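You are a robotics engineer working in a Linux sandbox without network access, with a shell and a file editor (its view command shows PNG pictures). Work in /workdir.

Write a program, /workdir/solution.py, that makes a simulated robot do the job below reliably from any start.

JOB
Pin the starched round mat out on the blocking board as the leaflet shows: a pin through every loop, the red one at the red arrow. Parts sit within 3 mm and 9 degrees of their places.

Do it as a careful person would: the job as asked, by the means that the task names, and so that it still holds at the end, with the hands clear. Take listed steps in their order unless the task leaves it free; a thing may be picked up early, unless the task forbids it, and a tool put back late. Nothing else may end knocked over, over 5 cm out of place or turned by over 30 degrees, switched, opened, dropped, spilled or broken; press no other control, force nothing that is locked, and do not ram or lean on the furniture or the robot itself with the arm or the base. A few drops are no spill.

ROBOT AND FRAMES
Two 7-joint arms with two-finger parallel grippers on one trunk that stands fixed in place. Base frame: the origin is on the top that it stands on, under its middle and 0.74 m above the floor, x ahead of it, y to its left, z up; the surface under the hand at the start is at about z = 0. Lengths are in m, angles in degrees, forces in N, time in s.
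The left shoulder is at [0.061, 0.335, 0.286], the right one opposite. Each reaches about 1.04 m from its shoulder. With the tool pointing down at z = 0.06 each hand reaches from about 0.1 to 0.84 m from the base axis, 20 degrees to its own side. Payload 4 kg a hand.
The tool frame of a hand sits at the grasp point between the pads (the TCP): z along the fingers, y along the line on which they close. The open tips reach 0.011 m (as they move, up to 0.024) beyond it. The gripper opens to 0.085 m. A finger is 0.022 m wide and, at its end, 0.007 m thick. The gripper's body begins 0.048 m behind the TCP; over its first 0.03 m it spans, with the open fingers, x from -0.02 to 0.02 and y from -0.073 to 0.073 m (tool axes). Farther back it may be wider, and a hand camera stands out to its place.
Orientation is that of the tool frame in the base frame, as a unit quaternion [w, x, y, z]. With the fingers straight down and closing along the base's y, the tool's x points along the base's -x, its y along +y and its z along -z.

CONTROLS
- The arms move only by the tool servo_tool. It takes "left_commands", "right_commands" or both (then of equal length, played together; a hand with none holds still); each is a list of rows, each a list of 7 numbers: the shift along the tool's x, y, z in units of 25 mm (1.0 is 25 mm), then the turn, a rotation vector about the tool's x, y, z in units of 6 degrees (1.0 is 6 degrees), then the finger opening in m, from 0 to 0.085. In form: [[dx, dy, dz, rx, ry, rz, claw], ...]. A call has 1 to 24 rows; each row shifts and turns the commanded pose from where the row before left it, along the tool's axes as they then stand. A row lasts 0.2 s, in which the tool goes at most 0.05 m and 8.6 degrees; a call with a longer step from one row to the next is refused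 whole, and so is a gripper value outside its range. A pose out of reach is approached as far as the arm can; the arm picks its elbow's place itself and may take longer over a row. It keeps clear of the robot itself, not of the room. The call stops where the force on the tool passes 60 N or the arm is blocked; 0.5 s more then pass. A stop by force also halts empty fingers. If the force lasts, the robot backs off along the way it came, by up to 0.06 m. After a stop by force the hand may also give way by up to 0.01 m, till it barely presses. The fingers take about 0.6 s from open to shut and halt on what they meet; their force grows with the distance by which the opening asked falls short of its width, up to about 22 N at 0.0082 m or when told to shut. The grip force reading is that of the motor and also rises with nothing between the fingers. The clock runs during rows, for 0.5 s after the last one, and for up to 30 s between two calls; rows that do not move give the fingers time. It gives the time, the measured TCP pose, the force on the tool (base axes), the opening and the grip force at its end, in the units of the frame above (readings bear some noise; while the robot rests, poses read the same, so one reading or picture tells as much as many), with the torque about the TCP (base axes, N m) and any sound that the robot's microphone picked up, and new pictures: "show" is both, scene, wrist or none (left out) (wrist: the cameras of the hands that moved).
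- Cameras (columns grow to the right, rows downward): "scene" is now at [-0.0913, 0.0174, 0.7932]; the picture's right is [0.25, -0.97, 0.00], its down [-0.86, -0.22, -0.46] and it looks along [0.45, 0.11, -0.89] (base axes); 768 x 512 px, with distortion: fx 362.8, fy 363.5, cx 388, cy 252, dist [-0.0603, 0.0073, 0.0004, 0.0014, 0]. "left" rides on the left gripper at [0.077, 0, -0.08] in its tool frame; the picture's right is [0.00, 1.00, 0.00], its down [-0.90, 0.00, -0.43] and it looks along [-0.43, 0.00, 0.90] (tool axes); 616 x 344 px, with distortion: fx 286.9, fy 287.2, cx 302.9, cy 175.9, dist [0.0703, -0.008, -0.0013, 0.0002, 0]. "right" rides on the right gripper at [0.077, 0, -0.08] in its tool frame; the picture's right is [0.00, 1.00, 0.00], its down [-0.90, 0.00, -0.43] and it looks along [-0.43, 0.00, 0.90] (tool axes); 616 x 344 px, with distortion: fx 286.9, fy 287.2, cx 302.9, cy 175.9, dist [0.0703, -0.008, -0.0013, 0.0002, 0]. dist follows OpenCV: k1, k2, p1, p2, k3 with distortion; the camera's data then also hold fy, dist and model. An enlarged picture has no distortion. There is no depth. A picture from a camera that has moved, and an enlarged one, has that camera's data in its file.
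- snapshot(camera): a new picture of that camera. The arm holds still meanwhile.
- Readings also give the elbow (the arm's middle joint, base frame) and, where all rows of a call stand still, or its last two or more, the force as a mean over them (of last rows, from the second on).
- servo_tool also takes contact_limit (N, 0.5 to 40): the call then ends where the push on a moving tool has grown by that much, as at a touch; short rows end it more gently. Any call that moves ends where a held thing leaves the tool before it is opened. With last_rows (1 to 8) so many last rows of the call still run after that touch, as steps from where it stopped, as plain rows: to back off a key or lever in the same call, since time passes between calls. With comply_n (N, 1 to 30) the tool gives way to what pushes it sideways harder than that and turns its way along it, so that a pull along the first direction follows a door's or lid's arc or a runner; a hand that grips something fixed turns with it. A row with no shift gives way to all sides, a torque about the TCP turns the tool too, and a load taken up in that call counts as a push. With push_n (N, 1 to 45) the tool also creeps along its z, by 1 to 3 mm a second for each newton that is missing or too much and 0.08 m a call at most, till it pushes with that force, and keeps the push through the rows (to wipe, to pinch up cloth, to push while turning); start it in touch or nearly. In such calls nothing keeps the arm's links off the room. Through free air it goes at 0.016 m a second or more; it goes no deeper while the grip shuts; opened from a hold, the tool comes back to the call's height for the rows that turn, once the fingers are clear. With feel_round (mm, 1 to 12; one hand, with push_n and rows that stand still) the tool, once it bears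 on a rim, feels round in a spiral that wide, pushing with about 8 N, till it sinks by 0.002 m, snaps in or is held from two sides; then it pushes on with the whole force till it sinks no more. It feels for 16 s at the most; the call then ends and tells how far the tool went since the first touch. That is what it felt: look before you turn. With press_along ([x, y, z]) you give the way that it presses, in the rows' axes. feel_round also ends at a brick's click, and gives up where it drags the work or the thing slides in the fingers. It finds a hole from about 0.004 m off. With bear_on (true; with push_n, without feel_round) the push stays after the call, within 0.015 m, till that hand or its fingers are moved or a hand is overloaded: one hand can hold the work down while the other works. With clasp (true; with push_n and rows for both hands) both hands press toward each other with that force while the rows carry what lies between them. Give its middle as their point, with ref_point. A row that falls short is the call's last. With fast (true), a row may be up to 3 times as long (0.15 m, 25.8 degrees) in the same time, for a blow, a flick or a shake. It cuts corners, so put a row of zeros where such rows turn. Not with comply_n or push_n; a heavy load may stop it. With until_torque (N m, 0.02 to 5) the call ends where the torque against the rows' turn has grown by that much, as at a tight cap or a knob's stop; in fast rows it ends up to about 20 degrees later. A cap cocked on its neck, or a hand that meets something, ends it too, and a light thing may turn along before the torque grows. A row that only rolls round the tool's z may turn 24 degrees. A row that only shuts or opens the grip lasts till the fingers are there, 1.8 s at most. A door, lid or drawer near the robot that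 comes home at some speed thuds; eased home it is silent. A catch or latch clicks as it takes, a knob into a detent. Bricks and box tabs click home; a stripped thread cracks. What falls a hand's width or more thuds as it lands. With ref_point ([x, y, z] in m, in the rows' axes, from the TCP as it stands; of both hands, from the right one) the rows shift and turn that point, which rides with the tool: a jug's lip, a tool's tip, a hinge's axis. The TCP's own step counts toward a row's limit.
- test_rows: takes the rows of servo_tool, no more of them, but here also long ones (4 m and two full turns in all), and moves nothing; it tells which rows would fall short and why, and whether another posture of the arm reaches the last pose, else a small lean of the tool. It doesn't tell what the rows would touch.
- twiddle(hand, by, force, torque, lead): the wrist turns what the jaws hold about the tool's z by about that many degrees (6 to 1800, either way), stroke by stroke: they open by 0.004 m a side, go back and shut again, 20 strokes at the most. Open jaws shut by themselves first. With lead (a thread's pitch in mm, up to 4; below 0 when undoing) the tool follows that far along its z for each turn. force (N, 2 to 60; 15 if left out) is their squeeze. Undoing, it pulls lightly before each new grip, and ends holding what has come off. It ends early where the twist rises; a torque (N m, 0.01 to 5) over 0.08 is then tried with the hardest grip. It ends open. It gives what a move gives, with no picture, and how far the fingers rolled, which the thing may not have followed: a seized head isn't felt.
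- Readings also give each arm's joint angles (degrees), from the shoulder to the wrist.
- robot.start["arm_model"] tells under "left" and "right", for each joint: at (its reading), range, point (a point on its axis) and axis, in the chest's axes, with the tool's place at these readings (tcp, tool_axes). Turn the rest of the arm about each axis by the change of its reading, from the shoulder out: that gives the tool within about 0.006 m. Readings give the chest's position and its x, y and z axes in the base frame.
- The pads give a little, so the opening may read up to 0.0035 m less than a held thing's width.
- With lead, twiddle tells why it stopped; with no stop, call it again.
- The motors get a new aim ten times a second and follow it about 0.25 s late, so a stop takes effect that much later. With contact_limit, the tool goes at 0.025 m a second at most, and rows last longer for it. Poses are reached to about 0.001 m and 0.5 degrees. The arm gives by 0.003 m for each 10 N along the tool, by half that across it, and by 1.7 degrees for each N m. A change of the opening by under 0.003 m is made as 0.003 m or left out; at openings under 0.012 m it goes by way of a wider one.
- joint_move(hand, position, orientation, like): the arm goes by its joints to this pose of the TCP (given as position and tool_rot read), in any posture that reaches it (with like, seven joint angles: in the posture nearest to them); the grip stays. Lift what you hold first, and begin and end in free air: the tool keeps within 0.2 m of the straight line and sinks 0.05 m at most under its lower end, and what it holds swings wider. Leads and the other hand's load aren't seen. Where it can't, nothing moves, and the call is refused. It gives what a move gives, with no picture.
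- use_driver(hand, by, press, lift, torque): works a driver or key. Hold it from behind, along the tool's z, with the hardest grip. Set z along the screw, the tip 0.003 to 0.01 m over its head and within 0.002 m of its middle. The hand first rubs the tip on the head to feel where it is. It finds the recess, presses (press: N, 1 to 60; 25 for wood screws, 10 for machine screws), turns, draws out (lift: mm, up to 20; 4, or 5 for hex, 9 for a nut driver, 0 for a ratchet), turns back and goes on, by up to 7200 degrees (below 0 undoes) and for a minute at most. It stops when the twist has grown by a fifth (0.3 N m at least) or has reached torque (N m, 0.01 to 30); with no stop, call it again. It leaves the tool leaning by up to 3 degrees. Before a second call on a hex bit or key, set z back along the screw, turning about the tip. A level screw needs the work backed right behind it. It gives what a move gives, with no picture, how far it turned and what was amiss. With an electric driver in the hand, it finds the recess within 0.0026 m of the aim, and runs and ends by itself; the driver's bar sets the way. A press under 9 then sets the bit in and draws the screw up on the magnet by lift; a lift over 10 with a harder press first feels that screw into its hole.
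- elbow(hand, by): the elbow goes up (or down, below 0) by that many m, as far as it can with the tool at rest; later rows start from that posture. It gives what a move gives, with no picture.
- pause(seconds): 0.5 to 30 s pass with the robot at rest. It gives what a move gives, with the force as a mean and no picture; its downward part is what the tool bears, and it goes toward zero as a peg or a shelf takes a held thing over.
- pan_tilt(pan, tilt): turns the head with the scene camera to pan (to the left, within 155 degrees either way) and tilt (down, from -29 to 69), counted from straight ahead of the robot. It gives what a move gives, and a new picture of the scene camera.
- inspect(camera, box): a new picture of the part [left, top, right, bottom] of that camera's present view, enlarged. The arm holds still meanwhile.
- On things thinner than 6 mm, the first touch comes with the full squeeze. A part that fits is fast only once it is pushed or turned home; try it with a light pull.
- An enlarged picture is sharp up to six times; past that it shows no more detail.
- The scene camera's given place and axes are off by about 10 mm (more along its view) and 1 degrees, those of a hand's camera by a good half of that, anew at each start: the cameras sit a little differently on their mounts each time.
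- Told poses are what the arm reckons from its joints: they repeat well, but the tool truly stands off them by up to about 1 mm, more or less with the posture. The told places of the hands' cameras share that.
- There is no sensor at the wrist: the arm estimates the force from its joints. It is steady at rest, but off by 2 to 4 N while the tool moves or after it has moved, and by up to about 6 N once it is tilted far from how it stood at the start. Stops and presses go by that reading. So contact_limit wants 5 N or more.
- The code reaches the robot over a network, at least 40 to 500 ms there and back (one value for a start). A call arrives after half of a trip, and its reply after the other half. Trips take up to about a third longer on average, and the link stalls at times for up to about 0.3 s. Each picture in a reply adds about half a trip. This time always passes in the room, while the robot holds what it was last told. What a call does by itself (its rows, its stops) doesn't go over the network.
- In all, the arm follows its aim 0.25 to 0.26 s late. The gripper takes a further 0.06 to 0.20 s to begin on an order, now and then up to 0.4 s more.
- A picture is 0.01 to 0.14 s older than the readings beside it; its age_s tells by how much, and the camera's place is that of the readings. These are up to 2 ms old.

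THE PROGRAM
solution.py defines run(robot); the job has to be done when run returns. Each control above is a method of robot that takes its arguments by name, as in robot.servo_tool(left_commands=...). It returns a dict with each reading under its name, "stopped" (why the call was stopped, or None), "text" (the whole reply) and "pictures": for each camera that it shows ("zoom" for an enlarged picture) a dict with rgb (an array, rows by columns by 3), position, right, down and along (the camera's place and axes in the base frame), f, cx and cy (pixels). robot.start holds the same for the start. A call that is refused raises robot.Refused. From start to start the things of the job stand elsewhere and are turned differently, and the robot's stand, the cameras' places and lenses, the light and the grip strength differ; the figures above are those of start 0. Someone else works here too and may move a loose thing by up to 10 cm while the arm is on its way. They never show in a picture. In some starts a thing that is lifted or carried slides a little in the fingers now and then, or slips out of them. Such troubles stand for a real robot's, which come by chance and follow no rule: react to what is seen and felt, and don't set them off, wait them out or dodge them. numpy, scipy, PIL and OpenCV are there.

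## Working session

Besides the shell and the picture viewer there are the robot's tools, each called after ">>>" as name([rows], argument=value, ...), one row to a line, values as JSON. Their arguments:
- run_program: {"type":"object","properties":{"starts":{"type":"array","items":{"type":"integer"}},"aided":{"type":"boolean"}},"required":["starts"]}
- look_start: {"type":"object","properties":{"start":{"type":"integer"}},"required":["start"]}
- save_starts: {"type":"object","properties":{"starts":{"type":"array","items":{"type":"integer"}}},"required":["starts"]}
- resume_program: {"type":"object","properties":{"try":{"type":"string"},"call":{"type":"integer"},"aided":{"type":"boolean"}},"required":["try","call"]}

Start 0 reads:
t: 0.0
left_position: [0.4012, 0.453, 0.2872]
left_tool_rot: [0.0, 0.001, 1.0, 0.0]
left_wrist_force: [0.0, 0.0, 0.0]
left_torque: [0.0, 0.0, 0.0]
left_finger_gap: 0.0851
left_gripper_force: 0.1
left_joint angles: [5.5, 9.3, 30.1, 101.2, -4.9, 70.9, -154.1]
left_elbow: [0.1311, 0.3291, 0.701]
right_position: [0.3731, 0.0496, 0.2693]
right_tool_rot: [0.0, 0.0, 1.0, 0.0]
right_wrist_force: [0.0, 0.0, 0.0]
right_torque: [0.0, 0.0, 0.0]
right_finger_gap: 0.0851
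right_gripper_force: 0.0
right_joint angles: [50.1, 26.7, -0.4, 78.7, 0.2, 74.7, 129.5]
right_elbow: [0.185, -0.1891, 0.662]
chest position: [-0.0002, 0.0001, 0.2857]
chest axes: [[1.0, 0.0, 0.0], [0.0, 1.0, 0.0], [0.0, 0.0, 1.0]]
head pan, tilt: [14.2, 62.4]
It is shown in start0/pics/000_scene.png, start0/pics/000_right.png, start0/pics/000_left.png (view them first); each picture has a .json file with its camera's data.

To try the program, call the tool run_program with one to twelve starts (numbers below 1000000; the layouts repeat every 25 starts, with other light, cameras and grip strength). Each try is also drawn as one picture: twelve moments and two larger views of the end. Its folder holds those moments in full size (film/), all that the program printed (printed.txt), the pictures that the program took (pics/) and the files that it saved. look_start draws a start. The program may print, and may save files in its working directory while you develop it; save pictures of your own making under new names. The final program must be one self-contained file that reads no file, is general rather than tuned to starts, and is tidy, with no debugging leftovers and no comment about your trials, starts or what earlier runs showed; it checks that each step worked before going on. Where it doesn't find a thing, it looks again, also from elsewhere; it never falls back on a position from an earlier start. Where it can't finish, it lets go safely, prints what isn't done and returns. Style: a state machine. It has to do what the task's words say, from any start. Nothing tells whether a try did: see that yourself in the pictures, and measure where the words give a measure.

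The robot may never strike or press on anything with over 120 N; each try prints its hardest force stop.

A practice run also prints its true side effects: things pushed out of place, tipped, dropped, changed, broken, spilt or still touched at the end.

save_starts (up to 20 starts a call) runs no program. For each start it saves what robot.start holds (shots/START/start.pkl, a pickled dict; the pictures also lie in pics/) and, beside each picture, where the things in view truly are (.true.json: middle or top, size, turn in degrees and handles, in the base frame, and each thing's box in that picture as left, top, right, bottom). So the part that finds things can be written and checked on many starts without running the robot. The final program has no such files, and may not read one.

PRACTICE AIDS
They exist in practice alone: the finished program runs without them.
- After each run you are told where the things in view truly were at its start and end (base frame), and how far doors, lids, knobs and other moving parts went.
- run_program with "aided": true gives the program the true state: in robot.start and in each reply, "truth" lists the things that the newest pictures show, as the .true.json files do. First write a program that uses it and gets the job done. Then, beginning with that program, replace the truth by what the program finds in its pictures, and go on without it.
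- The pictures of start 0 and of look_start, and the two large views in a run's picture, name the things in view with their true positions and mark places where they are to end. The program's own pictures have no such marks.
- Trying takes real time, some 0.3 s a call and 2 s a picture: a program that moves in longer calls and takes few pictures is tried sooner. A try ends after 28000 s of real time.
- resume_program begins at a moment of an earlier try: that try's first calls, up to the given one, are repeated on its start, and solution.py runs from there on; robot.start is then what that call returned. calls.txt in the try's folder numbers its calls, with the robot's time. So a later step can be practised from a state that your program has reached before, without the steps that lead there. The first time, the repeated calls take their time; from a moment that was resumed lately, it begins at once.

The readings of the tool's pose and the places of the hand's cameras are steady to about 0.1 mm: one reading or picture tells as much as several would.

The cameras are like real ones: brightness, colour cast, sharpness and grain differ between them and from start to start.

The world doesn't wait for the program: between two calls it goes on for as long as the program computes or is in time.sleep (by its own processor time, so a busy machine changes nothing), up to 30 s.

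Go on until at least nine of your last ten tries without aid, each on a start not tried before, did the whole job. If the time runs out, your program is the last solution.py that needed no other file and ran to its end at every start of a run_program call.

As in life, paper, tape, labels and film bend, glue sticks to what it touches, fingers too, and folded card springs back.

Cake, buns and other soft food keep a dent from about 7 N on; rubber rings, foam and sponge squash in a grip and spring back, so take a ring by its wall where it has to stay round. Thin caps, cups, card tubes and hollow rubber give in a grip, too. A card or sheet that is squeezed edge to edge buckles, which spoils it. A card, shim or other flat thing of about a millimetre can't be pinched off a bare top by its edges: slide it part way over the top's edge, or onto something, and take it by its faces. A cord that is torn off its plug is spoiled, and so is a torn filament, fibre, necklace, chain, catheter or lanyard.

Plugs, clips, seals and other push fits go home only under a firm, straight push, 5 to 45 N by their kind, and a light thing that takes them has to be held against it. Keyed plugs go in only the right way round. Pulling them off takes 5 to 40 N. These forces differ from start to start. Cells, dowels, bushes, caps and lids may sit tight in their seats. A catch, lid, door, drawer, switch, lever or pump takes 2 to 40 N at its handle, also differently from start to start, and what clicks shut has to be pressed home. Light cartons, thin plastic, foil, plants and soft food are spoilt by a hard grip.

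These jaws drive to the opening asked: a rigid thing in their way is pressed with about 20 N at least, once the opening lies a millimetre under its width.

```bash
cd /workdir; ls -laR . | head -50; cat start0/pics/*.json; nproc; python3 -V
```

```text
.:
total 16
drwxr-xr-x  4 agent agent 4096 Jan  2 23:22 .
drwxr-xr-x 22 root  root  4096 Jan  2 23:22 ..
drwxr-xr-x  2 agent agent 4096 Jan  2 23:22 pics
drwxr-xr-x  3 agent agent 4096 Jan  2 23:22 start0

./pics:
total 8
drwxr-xr-x 2 agent agent 4096 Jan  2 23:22 .
drwxr-xr-x 4 agent agent 4096 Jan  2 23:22 ..

./start0:
total 12
drwxr-xr-x 3 agent agent 4096 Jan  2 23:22 .
drwxr-xr-x 4 agent agent 4096 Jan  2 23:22 ..
drwxr-xr-x 2 agent agent 4096 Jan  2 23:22 pics

./start0/pics:
total 1104
drwxr-xr-x 2 agent agent   4096 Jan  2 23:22 .
drwxr-xr-x 3 agent agent   4096 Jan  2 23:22 ..
-rw-r--r-- 1 agent agent    274 Jan  1  1970 000_left.json
-rw-r--r-- 1 agent agent 318853 Jan  1  1970 000_left.png
-rw-r--r-- 1 agent agent    274 Jan  1  1970 000_right.json
-rw-r--r-- 1 agent agent 307294 Jan  1  1970 000_right.png
-rw-r--r-- 1 agent agent    275 Jan  1  1970 000_scene.json
-rw-r--r-- 1 agent agent 475190 Jan  1  1970 000_scene.png
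{"position": [0.3239, 0.4527, 0.3682], "right": [0.0015, 1.0, 0.0004], "down": [0.9024, -0.0014, 0.4309], "along": [0.4309, -0.0003, -0.9024], "f": 286.9, "cx": 302.9, "cy": 175.9, "fy": 287.2, "dist": [0.0703, -0.008, -0.0013, 0.0002, 0], "model": "radial", "age_s": 0.039}{"position": [0.2968, 0.049, 0.3489], "right": [0.0007, 1.0, -0.0002], "down": [0.9023, -0.0006, 0.4311], "along": [0.4311, -0.0004, -0.9023], "f": 286.9, "cx": 302.9, "cy": 175.9, "fy": 287.2, "dist": [0.0703, -0.008, -0.0013, 0.0002, 0], "model": "radial", "age_s": 0.057}{"position": [-0.0913, 0.0174, 0.7932], "right": [0.246, -0.9693, 0.0], "down": [-0.8591, -0.2181, -0.463], "along": [0.4488, 0.1139, -0.8864], "f": 362.8, "cx": 388.0, "cy": 252.0, "fy": 363.5, "dist": [-0.0603, 0.0073, 0.0004, 0.0014, 0], "model": "radial", "age_s": 0.039}2
Python 3.13.15
```

View /workdir/start0/pics/000_scene.png

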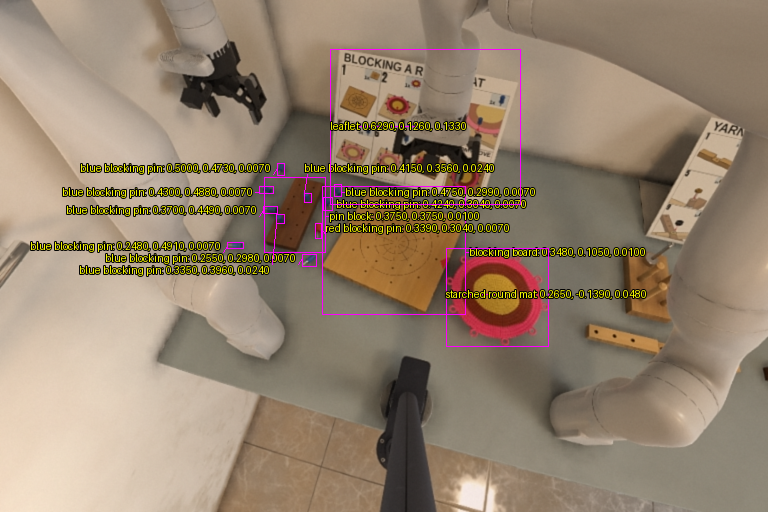

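View /workdir/start0/pics/000_right.png

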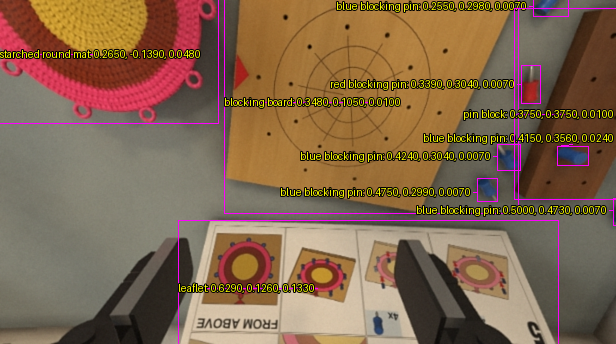

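View /workdir/start0/pics/000_left.png

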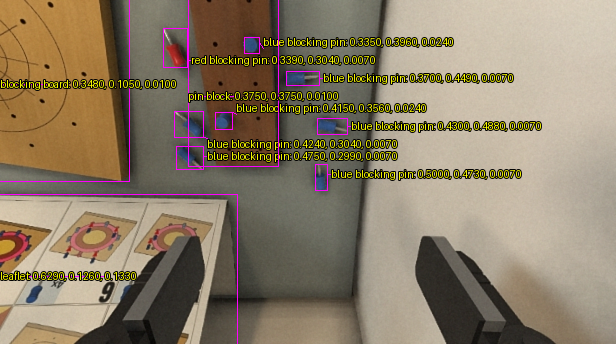

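>>> save_starts(starts=[0,1,2,3,4,5,6,7,8,9,10,11])

```text
shots/0: start.pkl, pics/000_scene.true.json, pics/000_right.true.json, pics/000_left.true.json
shots/1: start.pkl, pics/000_scene.true.json, pics/000_right.true.json, pics/000_left.true.json
shots/2: start.pkl, pics/000_scene.true.json, pics/000_right.true.json, pics/000_left.true.json
shots/3: start.pkl, pics/000_scene.true.json, pics/000_right.true.json, pics/000_left.true.json
shots/4: start.pkl, pics/000_scene.true.json, pics/000_right.true.json, pics/000_left.true.json
shots/5: start.pkl, pics/000_scene.true.json, pics/000_right.true.json, pics/000_left.true.json
shots/6: start.pkl, pics/000_scene.true.json, pics/000_right.true.json, pics/000_left.true.json
shots/7: start.pkl, pics/000_scene.true.json, pics/000_right.true.json, pics/000_left.true.json
shots/8: start.pkl, pics/000_scene.true.json, pics/000_right.true.json, pics/000_left.true.json
shots/9: start.pkl, pics/000_scene.true.json, pics/000_right.true.json, pics/000_left.true.json
shots/10: start.pkl, pics/000_scene.true.json, pics/000_right.true.json, pics/000_left.true.json
shots/11: start.pkl, pics/000_scene.true.json, pics/000_right.true.json, pics/000_left.true.json
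```

```bash
cd /workdir; ls -R shots | head -30; cat shots/0/pics/*scene*.true.json
```

```text
shots:
0
1
10
11
2
3
4
5
6
7
8
9

shots/0:
pics
start.pkl

shots/0/pics:
000_left.json
000_left.png
000_left.true.json
000_right.json
000_right.png
000_right.true.json
000_scene.json
000_scene.png
000_scene.true.json

shots/1:
{"time_s": 0.0, "things": [{"name": "blocking board", "centre": [0.348, 0.105, 0.01], "size": [0.26, 0.26, 0.02], "yaw": 169.0, "tilt": 0, "foot_top_z": [0.0, 0.02], "box": [322, 186, 465, 314]}, {"name": "starched round mat", "centre": [0.265, -0.139, 0.048], "size": [0.215, 0.226, 0.004], "yaw": -74.0, "tilt": 0, "foot_top_z": [0.046, 0.05], "box": [446, 248, 548, 346]}, {"name": "red blocking pin", "centre": [0.339, 0.304, 0.007], "size": [0.014, 0.014, 0.038], "yaw": 105.0, "tilt": 90, "foot_top_z": [0.0, 0.014], "box": [315, 223, 321, 238]}, {"name": "blue blocking pin", "centre": [0.37, 0.449, 0.007], "size": [0.014, 0.014, 0.038], "yaw": 5.0, "tilt": 90, "foot_top_z": [0.0, 0.014], "box": [263, 206, 277, 213]}, {"name": "blue blocking pin", "centre": [0.424, 0.304, 0.007], "size": [0.014, 0.014, 0.038], "yaw": 133.0, "tilt": 90, "foot_top_z": [0.0, 0.014], "box": [323, 197, 332, 210]}, {"name": "blue blocking pin", "centre": [0.43, 0.488, 0.007], "size": [0.014, 0.014, 0.038], "yaw": -14.0, "tilt": 90, "foot_top_z": [0.0, 0.014], "box": [259, 186, 273, 193]}, {"name": "blue blocking pin", "centre": [0.415, 0.356, 0.024], "size": [0.014, 0.014, 0.038], "yaw": 90.0, "tilt": 2, "foot_top_z": [0.005, 0.043], "box": [304, 193, 311, 202]}, {"name": "blue blocking pin", "centre": [0.5, 0.473, 0.007], "size": [0.014, 0.014, 0.038], "yaw": 98.0, "tilt": 90, "foot_top_z": [0.0, 0.014], "box": [277, 163, 284, 175]}, {"name": "blue blocking pin", "centre":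 [0.475, 0.299, 0.007], "size": [0.014, 0.014, 0.038], "yaw": -49.0, "tilt": 90, "foot_top_z": [0.0, 0.014], "box": [334, 184, 341, 196]}, {"name": "blue blocking pin", "centre": [0.248, 0.491, 0.007], "size": [0.014, 0.014, 0.038], "yaw": 13.0, "tilt": 90, "foot_top_z": [0.0, 0.014], "box": [227, 242, 243, 248]}, {"name": "blue blocking pin", "centre": [0.255, 0.298, 0.007], "size": [0.014, 0.014, 0.038], "yaw": 58.0, "tilt": 90, "foot_top_z": [0.0, 0.014], "box": [302, 254, 316, 266]}, {"name": "blue blocking pin", "centre": [0.335, 0.396, 0.024], "size": [0.014, 0.014, 0.038], "yaw": 90.0, "tilt": 2, "foot_top_z": [0.005, 0.043], "box": [276, 214, 284, 223]}, {"name": "pin block", "centre": [0.375, 0.375, 0.01], "size": [0.08, 0.205, 0.02], "yaw": -90.0, "tilt": 0, "foot_top_z": [0.0, 0.02], "box": [264, 177, 325, 252]}, {"name": "leaflet", "centre": [0.629, 0.126, 0.133], "size": [0.42, 0.193, 0.265], "yaw": -92.0, "tilt": 0, "foot_top_z": [0.0, 0.265], "box": [330, 49, 520, 204]}]}
```

```bash
cd /workdir; cat > mont.py <<'E'
import sys, cv2, numpy as np
def mont(files, out, cols=2, scale=1.0):
    ims=[cv2.imread(f) for f in files]
    ims=[cv2.resize(i,None,fx=scale,fy=scale,interpolation=cv2.INTER_AREA if scale<1 else cv2.INTER_CUBIC) for i in ims]
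    h=max(i.shape[0] for i in ims); w=max(i.shape[1] for i in ims)
    rows=(len(ims)+cols-1)//cols
    M=np.zeros((rows*h,cols*w,3),np.uint8)
    for k,i in enumerate(ims):
        M[k//cols*h:k//cols*h+i.shape[0],k%cols*w:k%cols*w+i.shape[1]]=i
        cv2.putText(M,files[k][-28:],(k%cols*w+3,k//cols*h+12),0,0.4,(0,255,0),1)
    cv2.imwrite(out,M)
if __name__=='__main__':
    mont(sys.argv[4:],sys.argv[1],int(sys.argv[2]),float(sys.argv[3]))
E
python3 mont.py pics/m1.png 2 1 shots/{0,1,2,3,4,5}/pics/000_scene.png; python3 mont.py pics/m2.png 2 1 shots/{6,7,8,9,10,11}/pics/000_scene.png
python3 -c "
import pickle
d=pickle.load(open('shots/0/start.pkl','rb'))
for k,v in d.items():
    if k!='pictures': print(k,':',v)
print({k:v for k,v in d['pictures']['left'].items() if k!='rgb'})
"
```

```text
stopped : None
text : t: 0.0
left_position: [0.4012, 0.453, 0.2872]
left_tool_rot: [0.0, 0.001, 1.0, 0.0]
left_wrist_force: [0.0, 0.0, 0.0]
left_torque: [0.0, 0.0, 0.0]
left_finger_gap: 0.0851
left_gripper_force: 0.1
left_joint angles: [5.5, 9.3, 30.1, 101.2, -4.9, 70.9, -154.1]
left_elbow: [0.1311, 0.3291, 0.701]
right_position: [0.3731, 0.0496, 0.2693]
right_tool_rot: [0.0, 0.0, 1.0, 0.0]
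right_wrist_force: [0.0, 0.0, 0.0]
right_torque: [0.0, 0.0, 0.0]
right_finger_gap: 0.0851
right_gripper_force: 0.0
right_joint angles: [50.1, 26.7, -0.4, 78.7, 0.2, 74.7, 129.5]
right_elbow: [0.185, -0.1891, 0.662]
chest position: [-0.0002, 0.0001, 0.2857]
chest axes: [[1.0, 0.0, 0.0], [0.0, 1.0, 0.0], [0.0, 0.0, 1.0]]
head pan, tilt: [14.2, 62.4]
t : 0.0
left_position : [0.4012, 0.453, 0.2872]
left_tool_rot : [0.0, 0.001, 1.0, 0.0]
left_wrist_force : [0.0, 0.0, 0.0]
left_torque : [0.0, 0.0, 0.0]
left_finger_gap : 0.0851
left_gripper_force : 0.1
left_joint angles : [5.5, 9.3, 30.1, 101.2, -4.9, 70.9, -154.1]
left_elbow : [0.1311, 0.3291, 0.701]
right_position : [0.3731, 0.0496, 0.2693]
right_tool_rot : [0.0, 0.0, 1.0, 0.0]
right_wrist_force : [0.0, 0.0, 0.0]
right_torque : [0.0, 0.0, 0.0]
right_finger_gap : 0.0851
right_gripper_force : 0.0
right_joint angles : [50.1, 26.7, -0.4, 78.7, 0.2, 74.7, 129.5]
right_elbow : [0.185, -0.1891, 0.662]
chest position : [-0.0002, 0.0001, 0.2857]
chest axes : [[1.0, 0.0, 0.0], [0.0, 1.0, 0.0], [0.0, 0.0, 1.0]]
head pan, tilt : [14.2, 62.4]
arm_model : {'left': {'at': [5.51, 9.27, 30.1, 101.17, -4.9, 70.86, -154.07], 'range': [[-175.0, 175.0], [-126.0, 126.0], [-175.0, 175.0], [2.0, 145.0], [-175.0, 175.0], [-117.0, 117.0], [-175.0, 175.0]], 'point': [[0.06, 0.33, -0.1283], [0.0605, 0.3354, 0.0], [0.0949, 0.3384, 0.2077], [0.1312, 0.3294, 0.4148], [0.311, 0.4095, 0.3459], [0.4011, 0.4531, 0.3112], [0.4012, 0.4529, 0.1438]], 'axis': [[0.0, 0.0, -1.0], [0.096, 0.9954, 0.0], [0.1603, -0.0155, 0.9869], [-0.4096, 0.9087, 0.0808], [0.85, 0.4123, -0.3278], [-0.4364, 0.8998, 0.0001], [0.0, 0.0002, -1.0]], 'slides': [False, False, False, False, False, False, False], 'tcp': [0.4012, 0.4529, 0.0017], 'tool_axes': [[-1.0, 0.0011, 0.0], [0.0011, 1.0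, 0.0002], [0.0, 0.0002, -1.0]]}, 'right': {'at': [50.06, 26.69, -0.43, 78.66, 0.21, 74.66, 129.48], 'range': [[-175.0, 175.0], [-126.0, 126.0], [-175.0, 175.0], [2.0, 145.0], [-175.0, 175.0], [-117.0, 117.0], [-175.0, 175.0]], 'point': [[0.06, -0.33, -0.1283], [0.0641, -0.3335, 0.0], [0.1297, -0.2651, 0.188], [0.1854, -0.1886, 0.376], [0.3084, -0.0294, 0.3209], [0.3732, 0.0495, 0.2928], [0.3731, 0.0496, 0.1254]], 'axis': [[0.0, 0.0, 1.0], [-0.7667, 0.642, 0.0], [-0.2883, -0.3443, -0.8935], [-0.771, 0.6368, 0.0034], [-0.6135, -0.7441, 0.2646], [-0.7716, 0.6361, -0.0001], [0.0, 0.0002, 1.0]], 'slides': [False, False, False, False, False, False, False], 'tcp': [0.3731, 0.0495, -0.0167], 'tool_axes': [[-1.0, 0.0004, 0.0], [0.0004, 1.0, -0.0002], [0.0, -0.0002, -1.0]]}}
{'position': array([0.3239, 0.4527, 0.3682]), 'right': array([1.5e-03, 1.0e+00, 4.0e-04]), 'down': array([ 0.9024, -0.0014,  0.4309]), 'along': array([ 4.309e-01, -3.000e-04, -9.024e-01]), 'f': 286.9, 'cx': 302.9, 'cy': 175.9, 'fy': 287.2, 'dist': array([ 0.0703, -0.008 , -0.0013,  0.0002,  0.    ]), 'model': 'radial', 'age_s': 0.039}
```

View /workdir/pics/m1.png

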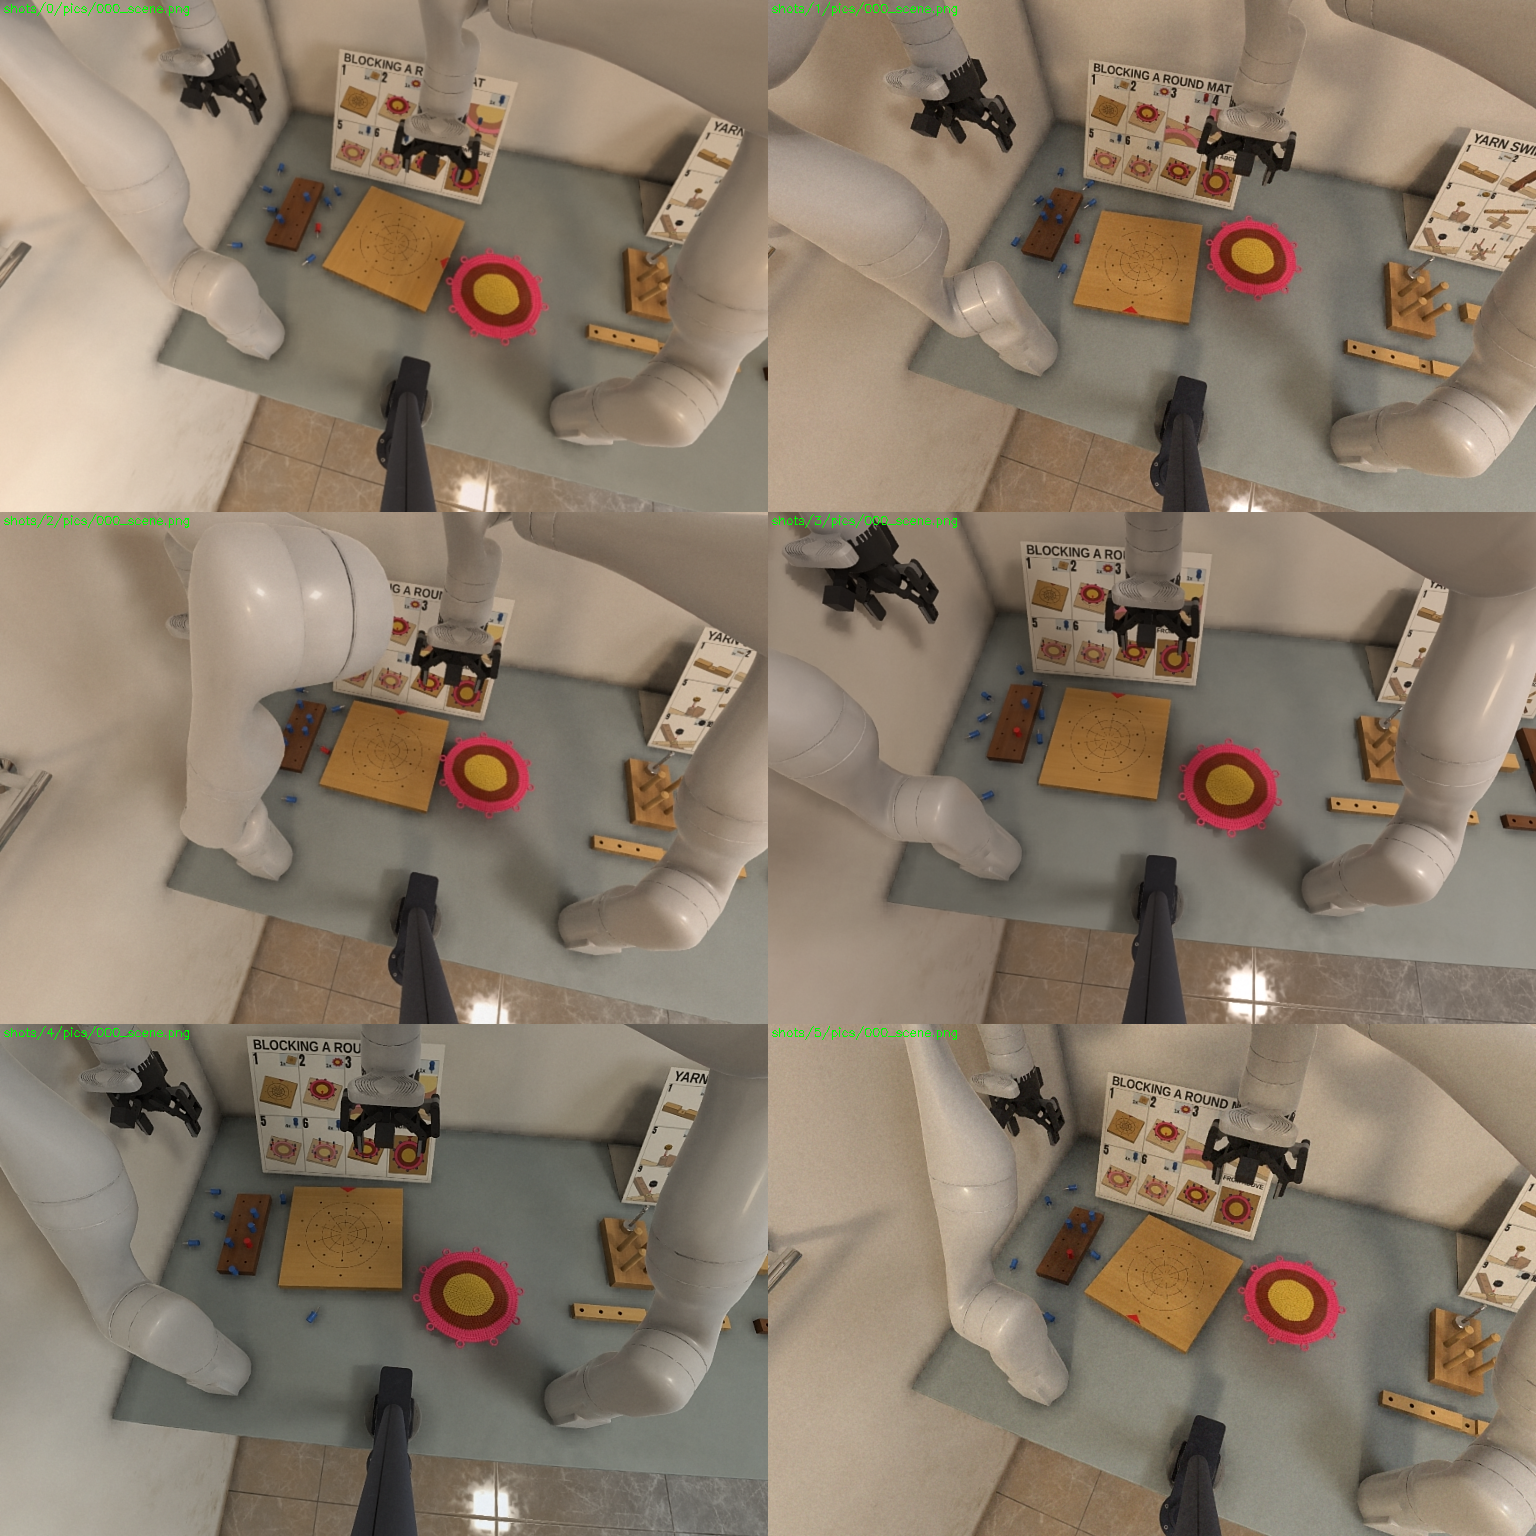

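View /workdir/pics/m2.png

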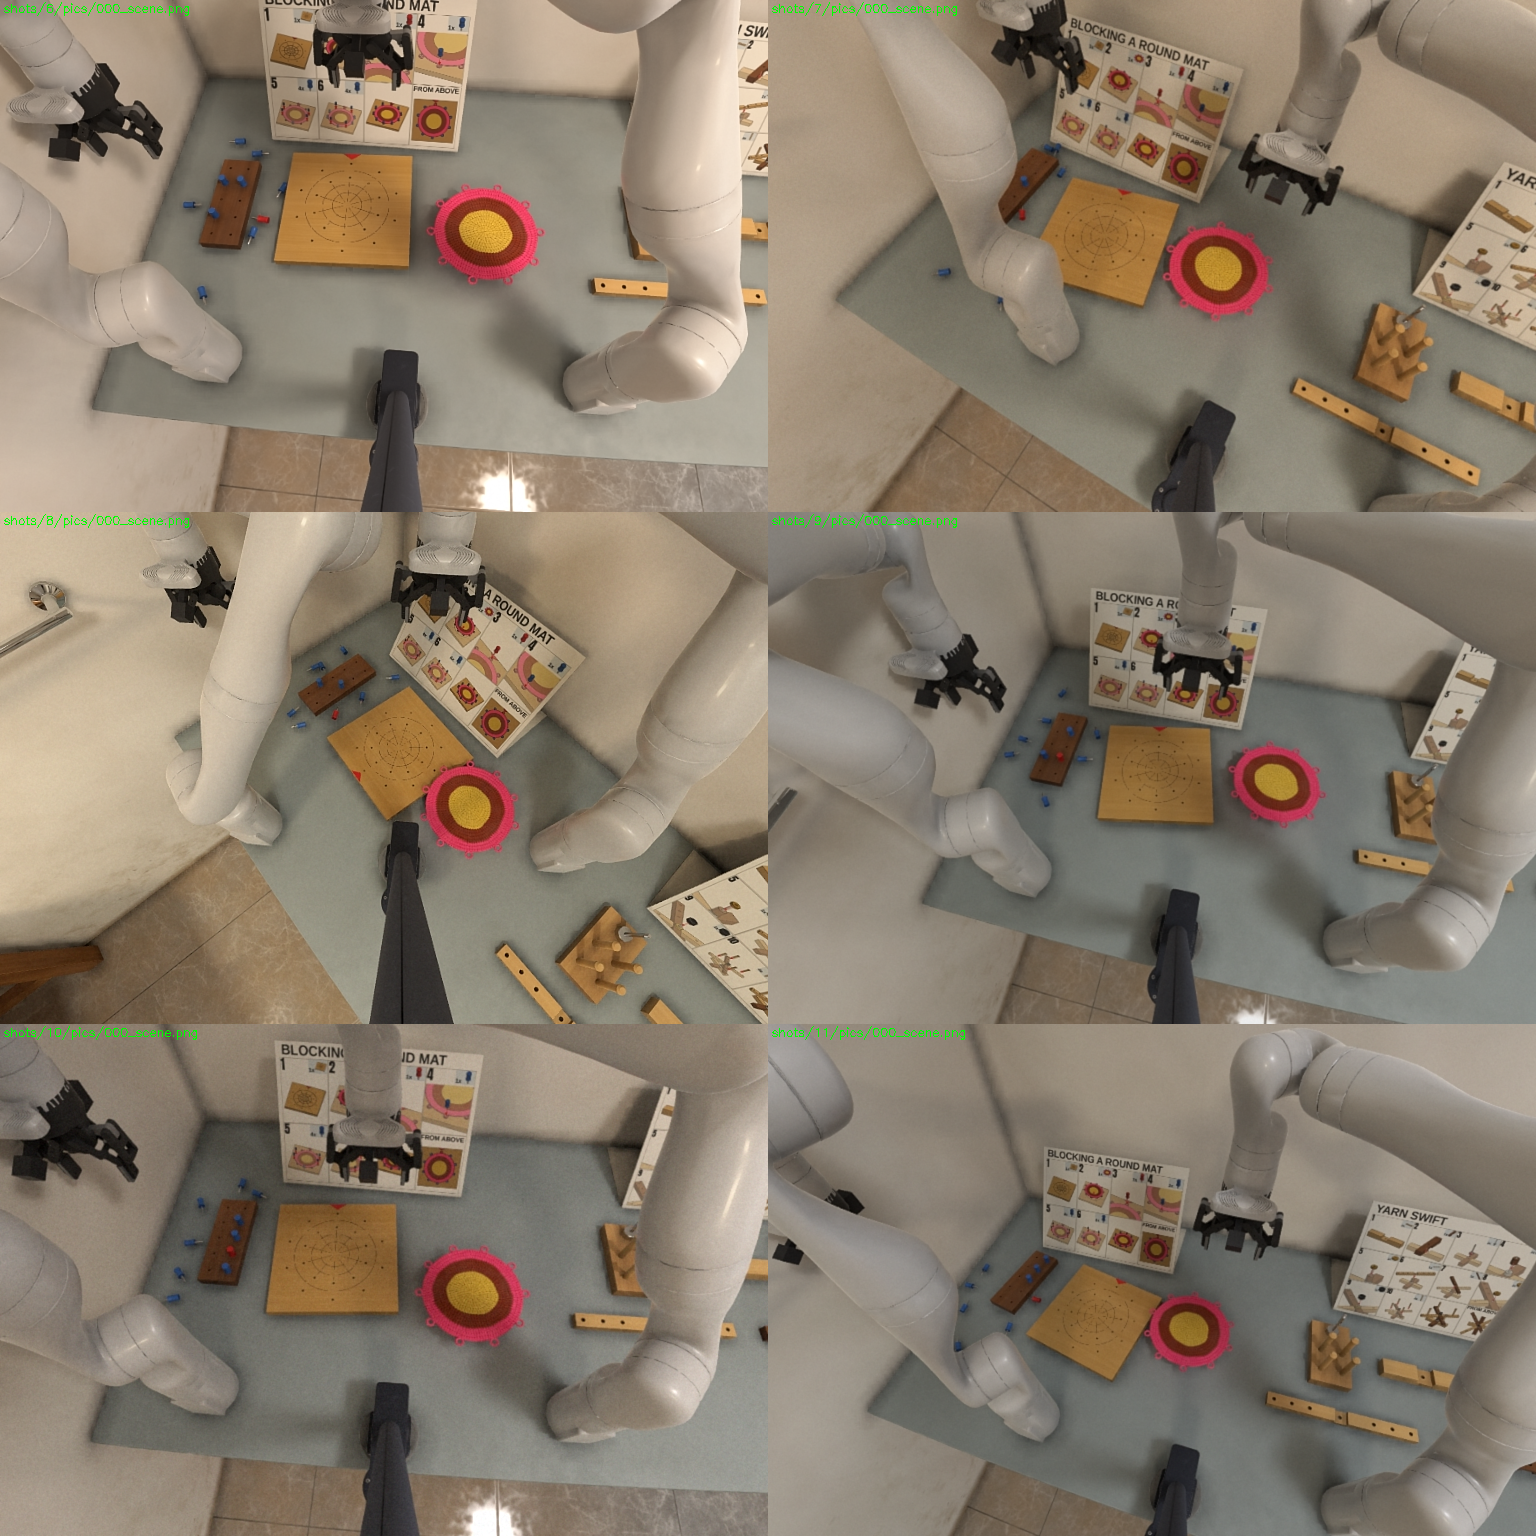

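>>> save_starts(starts=[12,13,14,15,16,17,18,19,20,21,22,23,24])

```text
shots/12: start.pkl, pics/000_scene.true.json, pics/000_right.true.json, pics/000_left.true.json
shots/13: start.pkl, pics/000_scene.true.json, pics/000_right.true.json, pics/000_left.true.json
shots/14: start.pkl, pics/000_scene.true.json, pics/000_right.true.json, pics/000_left.true.json
shots/15: start.pkl, pics/000_scene.true.json, pics/000_right.true.json, pics/000_left.true.json
shots/16: start.pkl, pics/000_scene.true.json, pics/000_right.true.json, pics/000_left.true.json
shots/17: start.pkl, pics/000_scene.true.json, pics/000_right.true.json, pics/000_left.true.json
shots/18: start.pkl, pics/000_scene.true.json, pics/000_right.true.json, pics/000_left.true.json
shots/19: start.pkl, pics/000_scene.true.json, pics/000_right.true.json, pics/000_left.true.json
shots/20: start.pkl, pics/000_scene.true.json, pics/000_right.true.json, pics/000_left.true.json
shots/21: start.pkl, pics/000_scene.true.json, pics/000_right.true.json, pics/000_left.true.json
shots/22: start.pkl, pics/000_scene.true.json, pics/000_right.true.json, pics/000_left.true.json
shots/23: start.pkl, pics/000_scene.true.json, pics/000_right.true.json, pics/000_left.true.json
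shots/24: start.pkl, pics/000_scene.true.json, pics/000_right.true.json, pics/000_left.true.json
```

```bash
cd /workdir; python3 mont.py pics/m1.png 3 0.66 shots/{12,13,14,15,16,17,18,19,20,21,22,23,24}/pics/000_scene.png
cat > truths.py <<'E'
import json,pickle
def things(s):
    out={}
    for c in ['scene','left','right']:
        for t in json.load(open(f'shots/{s}/pics/000_{c}.true.json'))['things']:
            out[(t['name'],tuple(t['centre']))]=t
    return list(out.values())
if __name__=='__main__':
  for s in range(25):
    d=pickle.load(open(f'shots/{s}/start.pkl','rb'))
    T=things(s)
    print(s,'L',d['left_position'],'R',d['right_position'],d['chest position'][2])
    print('   ',' | '.join(f"{t['name'][-9:]} {t['centre']} {t['yaw']}" for t in T if 'blocking pin' not in t['name']))
    P=[t for t in T if 'blocking pin' in t['name']]
    print('   pins',len(P),'standing',sum(t['tilt']<45 for t in P), 'x',min(t['centre'][0] for t in P),max(t['centre'][0] for t in P),'y',min(t['centre'][1] for t in P),max(t['centre'][1] for t in P), set(tuple(t['size']) for t in T if 'leaf' not in t['name']) if s<3 else '')
E
python3 truths.py
```

```text
0 L [0.4012, 0.453, 0.2872] R [0.3731, 0.0496, 0.2693] 0.2857
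    ing board [0.348, 0.105, 0.01] 169.0 | round mat [0.265, -0.139, 0.048] -74.0 | pin block [0.375, 0.375, 0.01] -90.0 | leaflet [0.629, 0.126, 0.133] -92.0
   pins 10 standing 2 x 0.248 0.5 y 0.298 0.491 {(0.215, 0.226, 0.004), (0.08, 0.205, 0.02), (0.014, 0.014, 0.038), (0.26, 0.26, 0.02)}
1 L [0.3088, 0.4464, 0.3395] R [0.3763, 0.0083, 0.3146] 0.2859
    ing board [0.321, 0.173, 0.01] 96.0 | round mat [0.391, -0.075, 0.048] -76.0 | ing stand [0.391, -0.075, 0.023] 93.0 | pin block [0.375, 0.425, 0.01] -90.0 | leaflet [0.639, 0.2, 0.133] -90.0
   pins 10 standing 3 x 0.251 0.536 y 0.351 0.499 {(0.215, 0.226, 0.004), (0.11, 0.11, 0.046), (0.08, 0.205, 0.02), (0.014, 0.014, 0.038), (0.26, 0.26, 0.02)}
2 L [0.2883, 0.358, 0.3274] R [0.3759, 0.0205, 0.2942] 0.2858
    ing board [0.371, 0.141, 0.01] -93.0 | round mat [0.346, -0.099, 0.048] -81.0 | ing stand [0.346, -0.099, 0.023] 88.0 | pin block [0.375, 0.375, 0.01] -90.0 | leaflet [0.629, 0.123, 0.133] -92.0
   pins 10 standing 5 x 0.198 0.521 y 0.301 0.44 {(0.215, 0.226, 0.004), (0.11, 0.11, 0.046), (0.08, 0.205, 0.02), (0.014, 0.014, 0.038), (0.26, 0.26, 0.02)}
3 L [0.3562, 0.4537, 0.3513] R [0.3727, 0.0511, 0.3061] 0.2858
    ing board [0.348, 0.148, 0.01] -92.0 | round mat [0.25, -0.128, 0.048] -52.0 | pin block [0.375, 0.375, 0.01] -90.0 | leaflet [0.63, 0.165, 0.133] -90.0
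   pins 10 standing 2 x 0.181 0.54 y 0.313 0.475 
4 L [0.4351, 0.4517, 0.2549] R [0.374, 0.0393, 0.3051] 0.2859
    ing board [0.381, 0.142, 0.01] -86.0 | round mat [0.245, -0.131, 0.048] -63.0 | pin block [0.37, 0.369, 0.01] -88.0 | leaflet [0.649, 0.165, 0.133] -90.0
   pins 10 standing 5 x 0.191 0.481 y 0.179 0.492 
5 L [0.4556, 0.502, 0.2528] R [0.3726, 0.0526, 0.3443] 0.2856
    ing board [0.36, 0.181, 0.01] 77.0 | round mat [0.376, -0.093, 0.048] -101.0 | pin block [0.375, 0.425, 0.01] -90.0 | leaflet [0.633, 0.227, 0.133] -90.0
   pins 9 standing 4 x 0.187 0.54 y 0.365 0.541 
6 L [0.3113, 0.4454, 0.2579] R [0.451, 0.0872, 0.283] 0.2858
    ing board [0.381, 0.131, 0.01] -88.0 | round mat [0.325, -0.144, 0.048] -68.0 | pin block [0.375, 0.375, 0.01] -90.0 | leaflet [0.646, 0.115, 0.133] -91.0
   pins 10 standing 3 x 0.167 0.539 y 0.277 0.459 
7 L [0.3776, 0.5009, 0.3139] R [0.3715, 0.06, 0.2629] 0.2861
    ing board [0.296, 0.367, 0.01] -78.0 | round mat [0.327, 0.115, 0.048] -104.0 | leaflet [0.579, 0.443, 0.133] -89.0 | pin block [0.325, 0.625, 0.01] -90.0 | ooden peg [0.345, -0.22, 0.058] 90.0 | ooden peg [0.295, -0.22, 0.058] 90.0 | l spindle [0.4, -0.245, 0.059] 90.0
   pins 9 standing 1 x 0.054 0.459 y 0.469 0.711 
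8 L [0.3847, 0.3838, 0.3021] R [0.3756, -0.0178, 0.3499] 0.2858
    ing board [0.278, 0.029, 0.01] 41.0 | round mat [0.133, -0.14, 0.048] -127.0 | leaflet [0.494, -0.135, 0.133] -135.0 | pin block [0.46, 0.212, 0.01] -135.0
   pins 10 standing 2 x 0.325 0.586 y 0.066 0.316 
9 L [0.2941, 0.4573, 0.2601] R [0.373, 0.0511, 0.3052] 0.2858
    ing board [0.358, 0.115, 0.01] -80.0 | round mat [0.371, -0.161, 0.048] -78.0 | pin block [0.375, 0.375, 0.01] -90.0 | leaflet [0.628, 0.14, 0.133] -89.0
   pins 10 standing 3 x 0.231 0.561 y 0.299 0.49 
10 L [0.2984, 0.4542, 0.3155] R [0.3724, 0.053, 0.2541] 0.2856
    ing board [0.353, 0.138, 0.01] -85.0 | round mat [0.272, -0.144, 0.048] -68.0 | leaflet [0.64, 0.077, 0.133] -91.0 | pin block [0.375, 0.375, 0.01] -90.0
   pins 10 standing 4 x 0.229 0.527 y 0.336 0.466 
11 L [0.1683, 0.6627, 0.3278] R [0.3758, 0.0019, 0.333] 0.2858
    ing board [0.337, 0.301, 0.01] -101.0 | round mat [0.351, 0.054, 0.048] -85.0 | ooden peg [0.395, -0.27, 0.058] 90.0 | ooden peg [0.345, -0.27, 0.058] 90.0 | pin block [0.392, 0.546, 0.01] -100.0 | ooden peg [0.395, -0.32, 0.058] 90.0
   pins 10 standing 3 x 0.108 0.468 y 0.473 0.692 
12 L [0.2872, 0.3597, 0.3093] R [0.452, 0.084, 0.278] 0.2859
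    ing board [0.376, 0.09, 0.01] -7.0 | round mat [0.351, -0.149, 0.048] -59.0 | leaflet [0.643, 0.15, 0.133] -92.0 | pin block [0.375, 0.375, 0.01] -90.0
   pins 10 standing 2 x 0.186 0.528 y 0.298 0.49 
13 L [0.3111, 0.4455, 0.2781] R [0.4523, 0.0834, 0.3048] 0.2861
    ing board [0.369, 0.14, 0.01] -91.0 | round mat [0.361, -0.118, 0.048] -106.0 | pin block [0.375, 0.375, 0.01] -90.0 | leaflet [0.639, 0.131, 0.133] -90.0
   pins 10 standing 2 x 0.127 0.575 y 0.242 0.486 
14 L [0.4291, 0.457, 0.271] R [0.4516, 0.0853, 0.2967] 0.286
    ing board [0.361, 0.107, 0.01] -75.0 | round mat [0.303, -0.167, 0.048] -98.0 | pin block [0.348, 0.359, 0.01] -81.0 | leaflet [0.639, 0.167, 0.133] -91.0
   pins 10 standing 3 x 0.192 0.536 y 0.294 0.464 
15 L [0.2666, 0.3748, 0.3125] R [0.3758, 0.0189, 0.2665] 0.2858
    ing board [0.353, 0.119, 0.01] -94.0 | round mat [0.333, -0.126, 0.048] -68.0 | ing stand [0.333, -0.126, 0.023] 101.0 | pin block [0.375, 0.375, 0.01] -90.0 | leaflet [0.631, 0.129, 0.133] -87.0
   pins 10 standing 3 x 0.245 0.542 y 0.294 0.492 
16 L [0.4665, 0.4838, 0.3026] R [0.3748, 0.0342, 0.2599] 0.2857
    ing board [0.374, 0.225, 0.01] -91.0 | round mat [0.377, -0.037, 0.048] -98.0 | pin block [0.375, 0.475, 0.01] -90.0 | leaflet [0.626, 0.266, 0.133] -92.0 | ooden peg [0.395, -0.37, 0.058] 90.0
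   pins 8 standing 3 x 0.24 0.512 y 0.391 0.545 
17 L [0.302, 0.4516, 0.3121] R [0.3724, 0.0555, 0.345] 0.2859
    ing board [0.377, 0.097, 0.01] 6.0 | round mat [0.293, -0.158, 0.048] -85.0 | pin block [0.375, 0.375, 0.01] -90.0 | leaflet [0.64, 0.111, 0.133] -91.0
   pins 10 standing 1 x 0.199 0.552 y 0.256 0.476 
18 L [0.4335, 0.4529, 0.257] R [0.3756, 0.0249, 0.2869] 0.286
    ing board [0.359, 0.119, 0.01] -100.0 | round mat [0.345, -0.176, 0.048] -64.0 | pin block [0.375, 0.375, 0.01] -90.0 | leaflet [0.641, 0.173, 0.133] -88.0
   pins 10 standing 4 x 0.171 0.494 y 0.304 0.497 
19 L [0.387, 0.4612, 0.3509] R [0.3747, 0.0413, 0.327] 0.2859
    ing board [0.372, 0.146, 0.01] -90.0 | round mat [0.291, -0.165, 0.048] -90.0 | pin block [0.375, 0.375, 0.01] -90.0 | leaflet [0.636, 0.141, 0.133] -92.0
   pins 10 standing 5 x 0.115 0.466 y 0.268 0.47 
20 L [0.1688, 0.6625, 0.3088] R [0.3755, 0.0258, 0.3016] 0.2859
    ing board [0.328, 0.361, 0.01] -88.0 | round mat [0.327, 0.12, 0.048] -95.0 | pin block [0.325, 0.625, 0.01] -90.0 | ooden peg [0.345, -0.22, 0.058] 90.0 | ooden peg [0.295, -0.22, 0.058] 90.0 | l spindle [0.4, -0.245, 0.059] 90.0
   pins 10 standing 4 x 0.075 0.473 y 0.528 0.71 
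21 L [0.1688, 0.6625, 0.2589] R [0.375, 0.0298, 0.3461] 0.286
    ing board [0.343, 0.352, 0.01] -82.0 | round mat [0.364, 0.061, 0.048] -87.0 | pin block [0.376, 0.569, 0.01] -91.0 | ooden peg [0.395, -0.27, 0.058] 90.0 | ooden peg [0.345, -0.27, 0.058] 90.0
   pins 10 standing 4 x 0.174 0.502 y 0.539 0.696 
22 L [0.3544, 0.4628, 0.3133] R [0.3703, 0.0673, 0.2425] 0.2858
    ing board [0.369, 0.115, 0.01] -81.0 | round mat [0.306, -0.107, 0.048] -80.0 | pin block [0.375, 0.375, 0.01] -90.0 | leaflet [0.646, 0.133, 0.133] -90.0
   pins 10 standing 3 x 0.2 0.525 y 0.303 0.474 
23 L [0.3573, 0.4094, 0.3511] R [0.3731, 0.0478, 0.3272] 0.2858
    ing board [0.396, 0.12, 0.01] -90.0 | round mat [0.327, -0.125, 0.048] -72.0 | pin block [0.375, 0.375, 0.01] -90.0 | leaflet [0.639, 0.15, 0.133] -90.0
   pins 10 standing 3 x 0.226 0.612 y 0.291 0.472 
24 L [0.3396, 0.4239, 0.2582] R [0.376, 0.0054, 0.2571] 0.2857
    ing board [0.298, 0.134, 0.01] -97.0 | round mat [0.367, -0.154, 0.048] -108.0 | pin block [0.333, 0.389, 0.01] -93.0 | leaflet [0.57, 0.276, 0.133] -88.0
   pins 9 standing 5 x 0.188 0.413 y 0.31 0.492 
```

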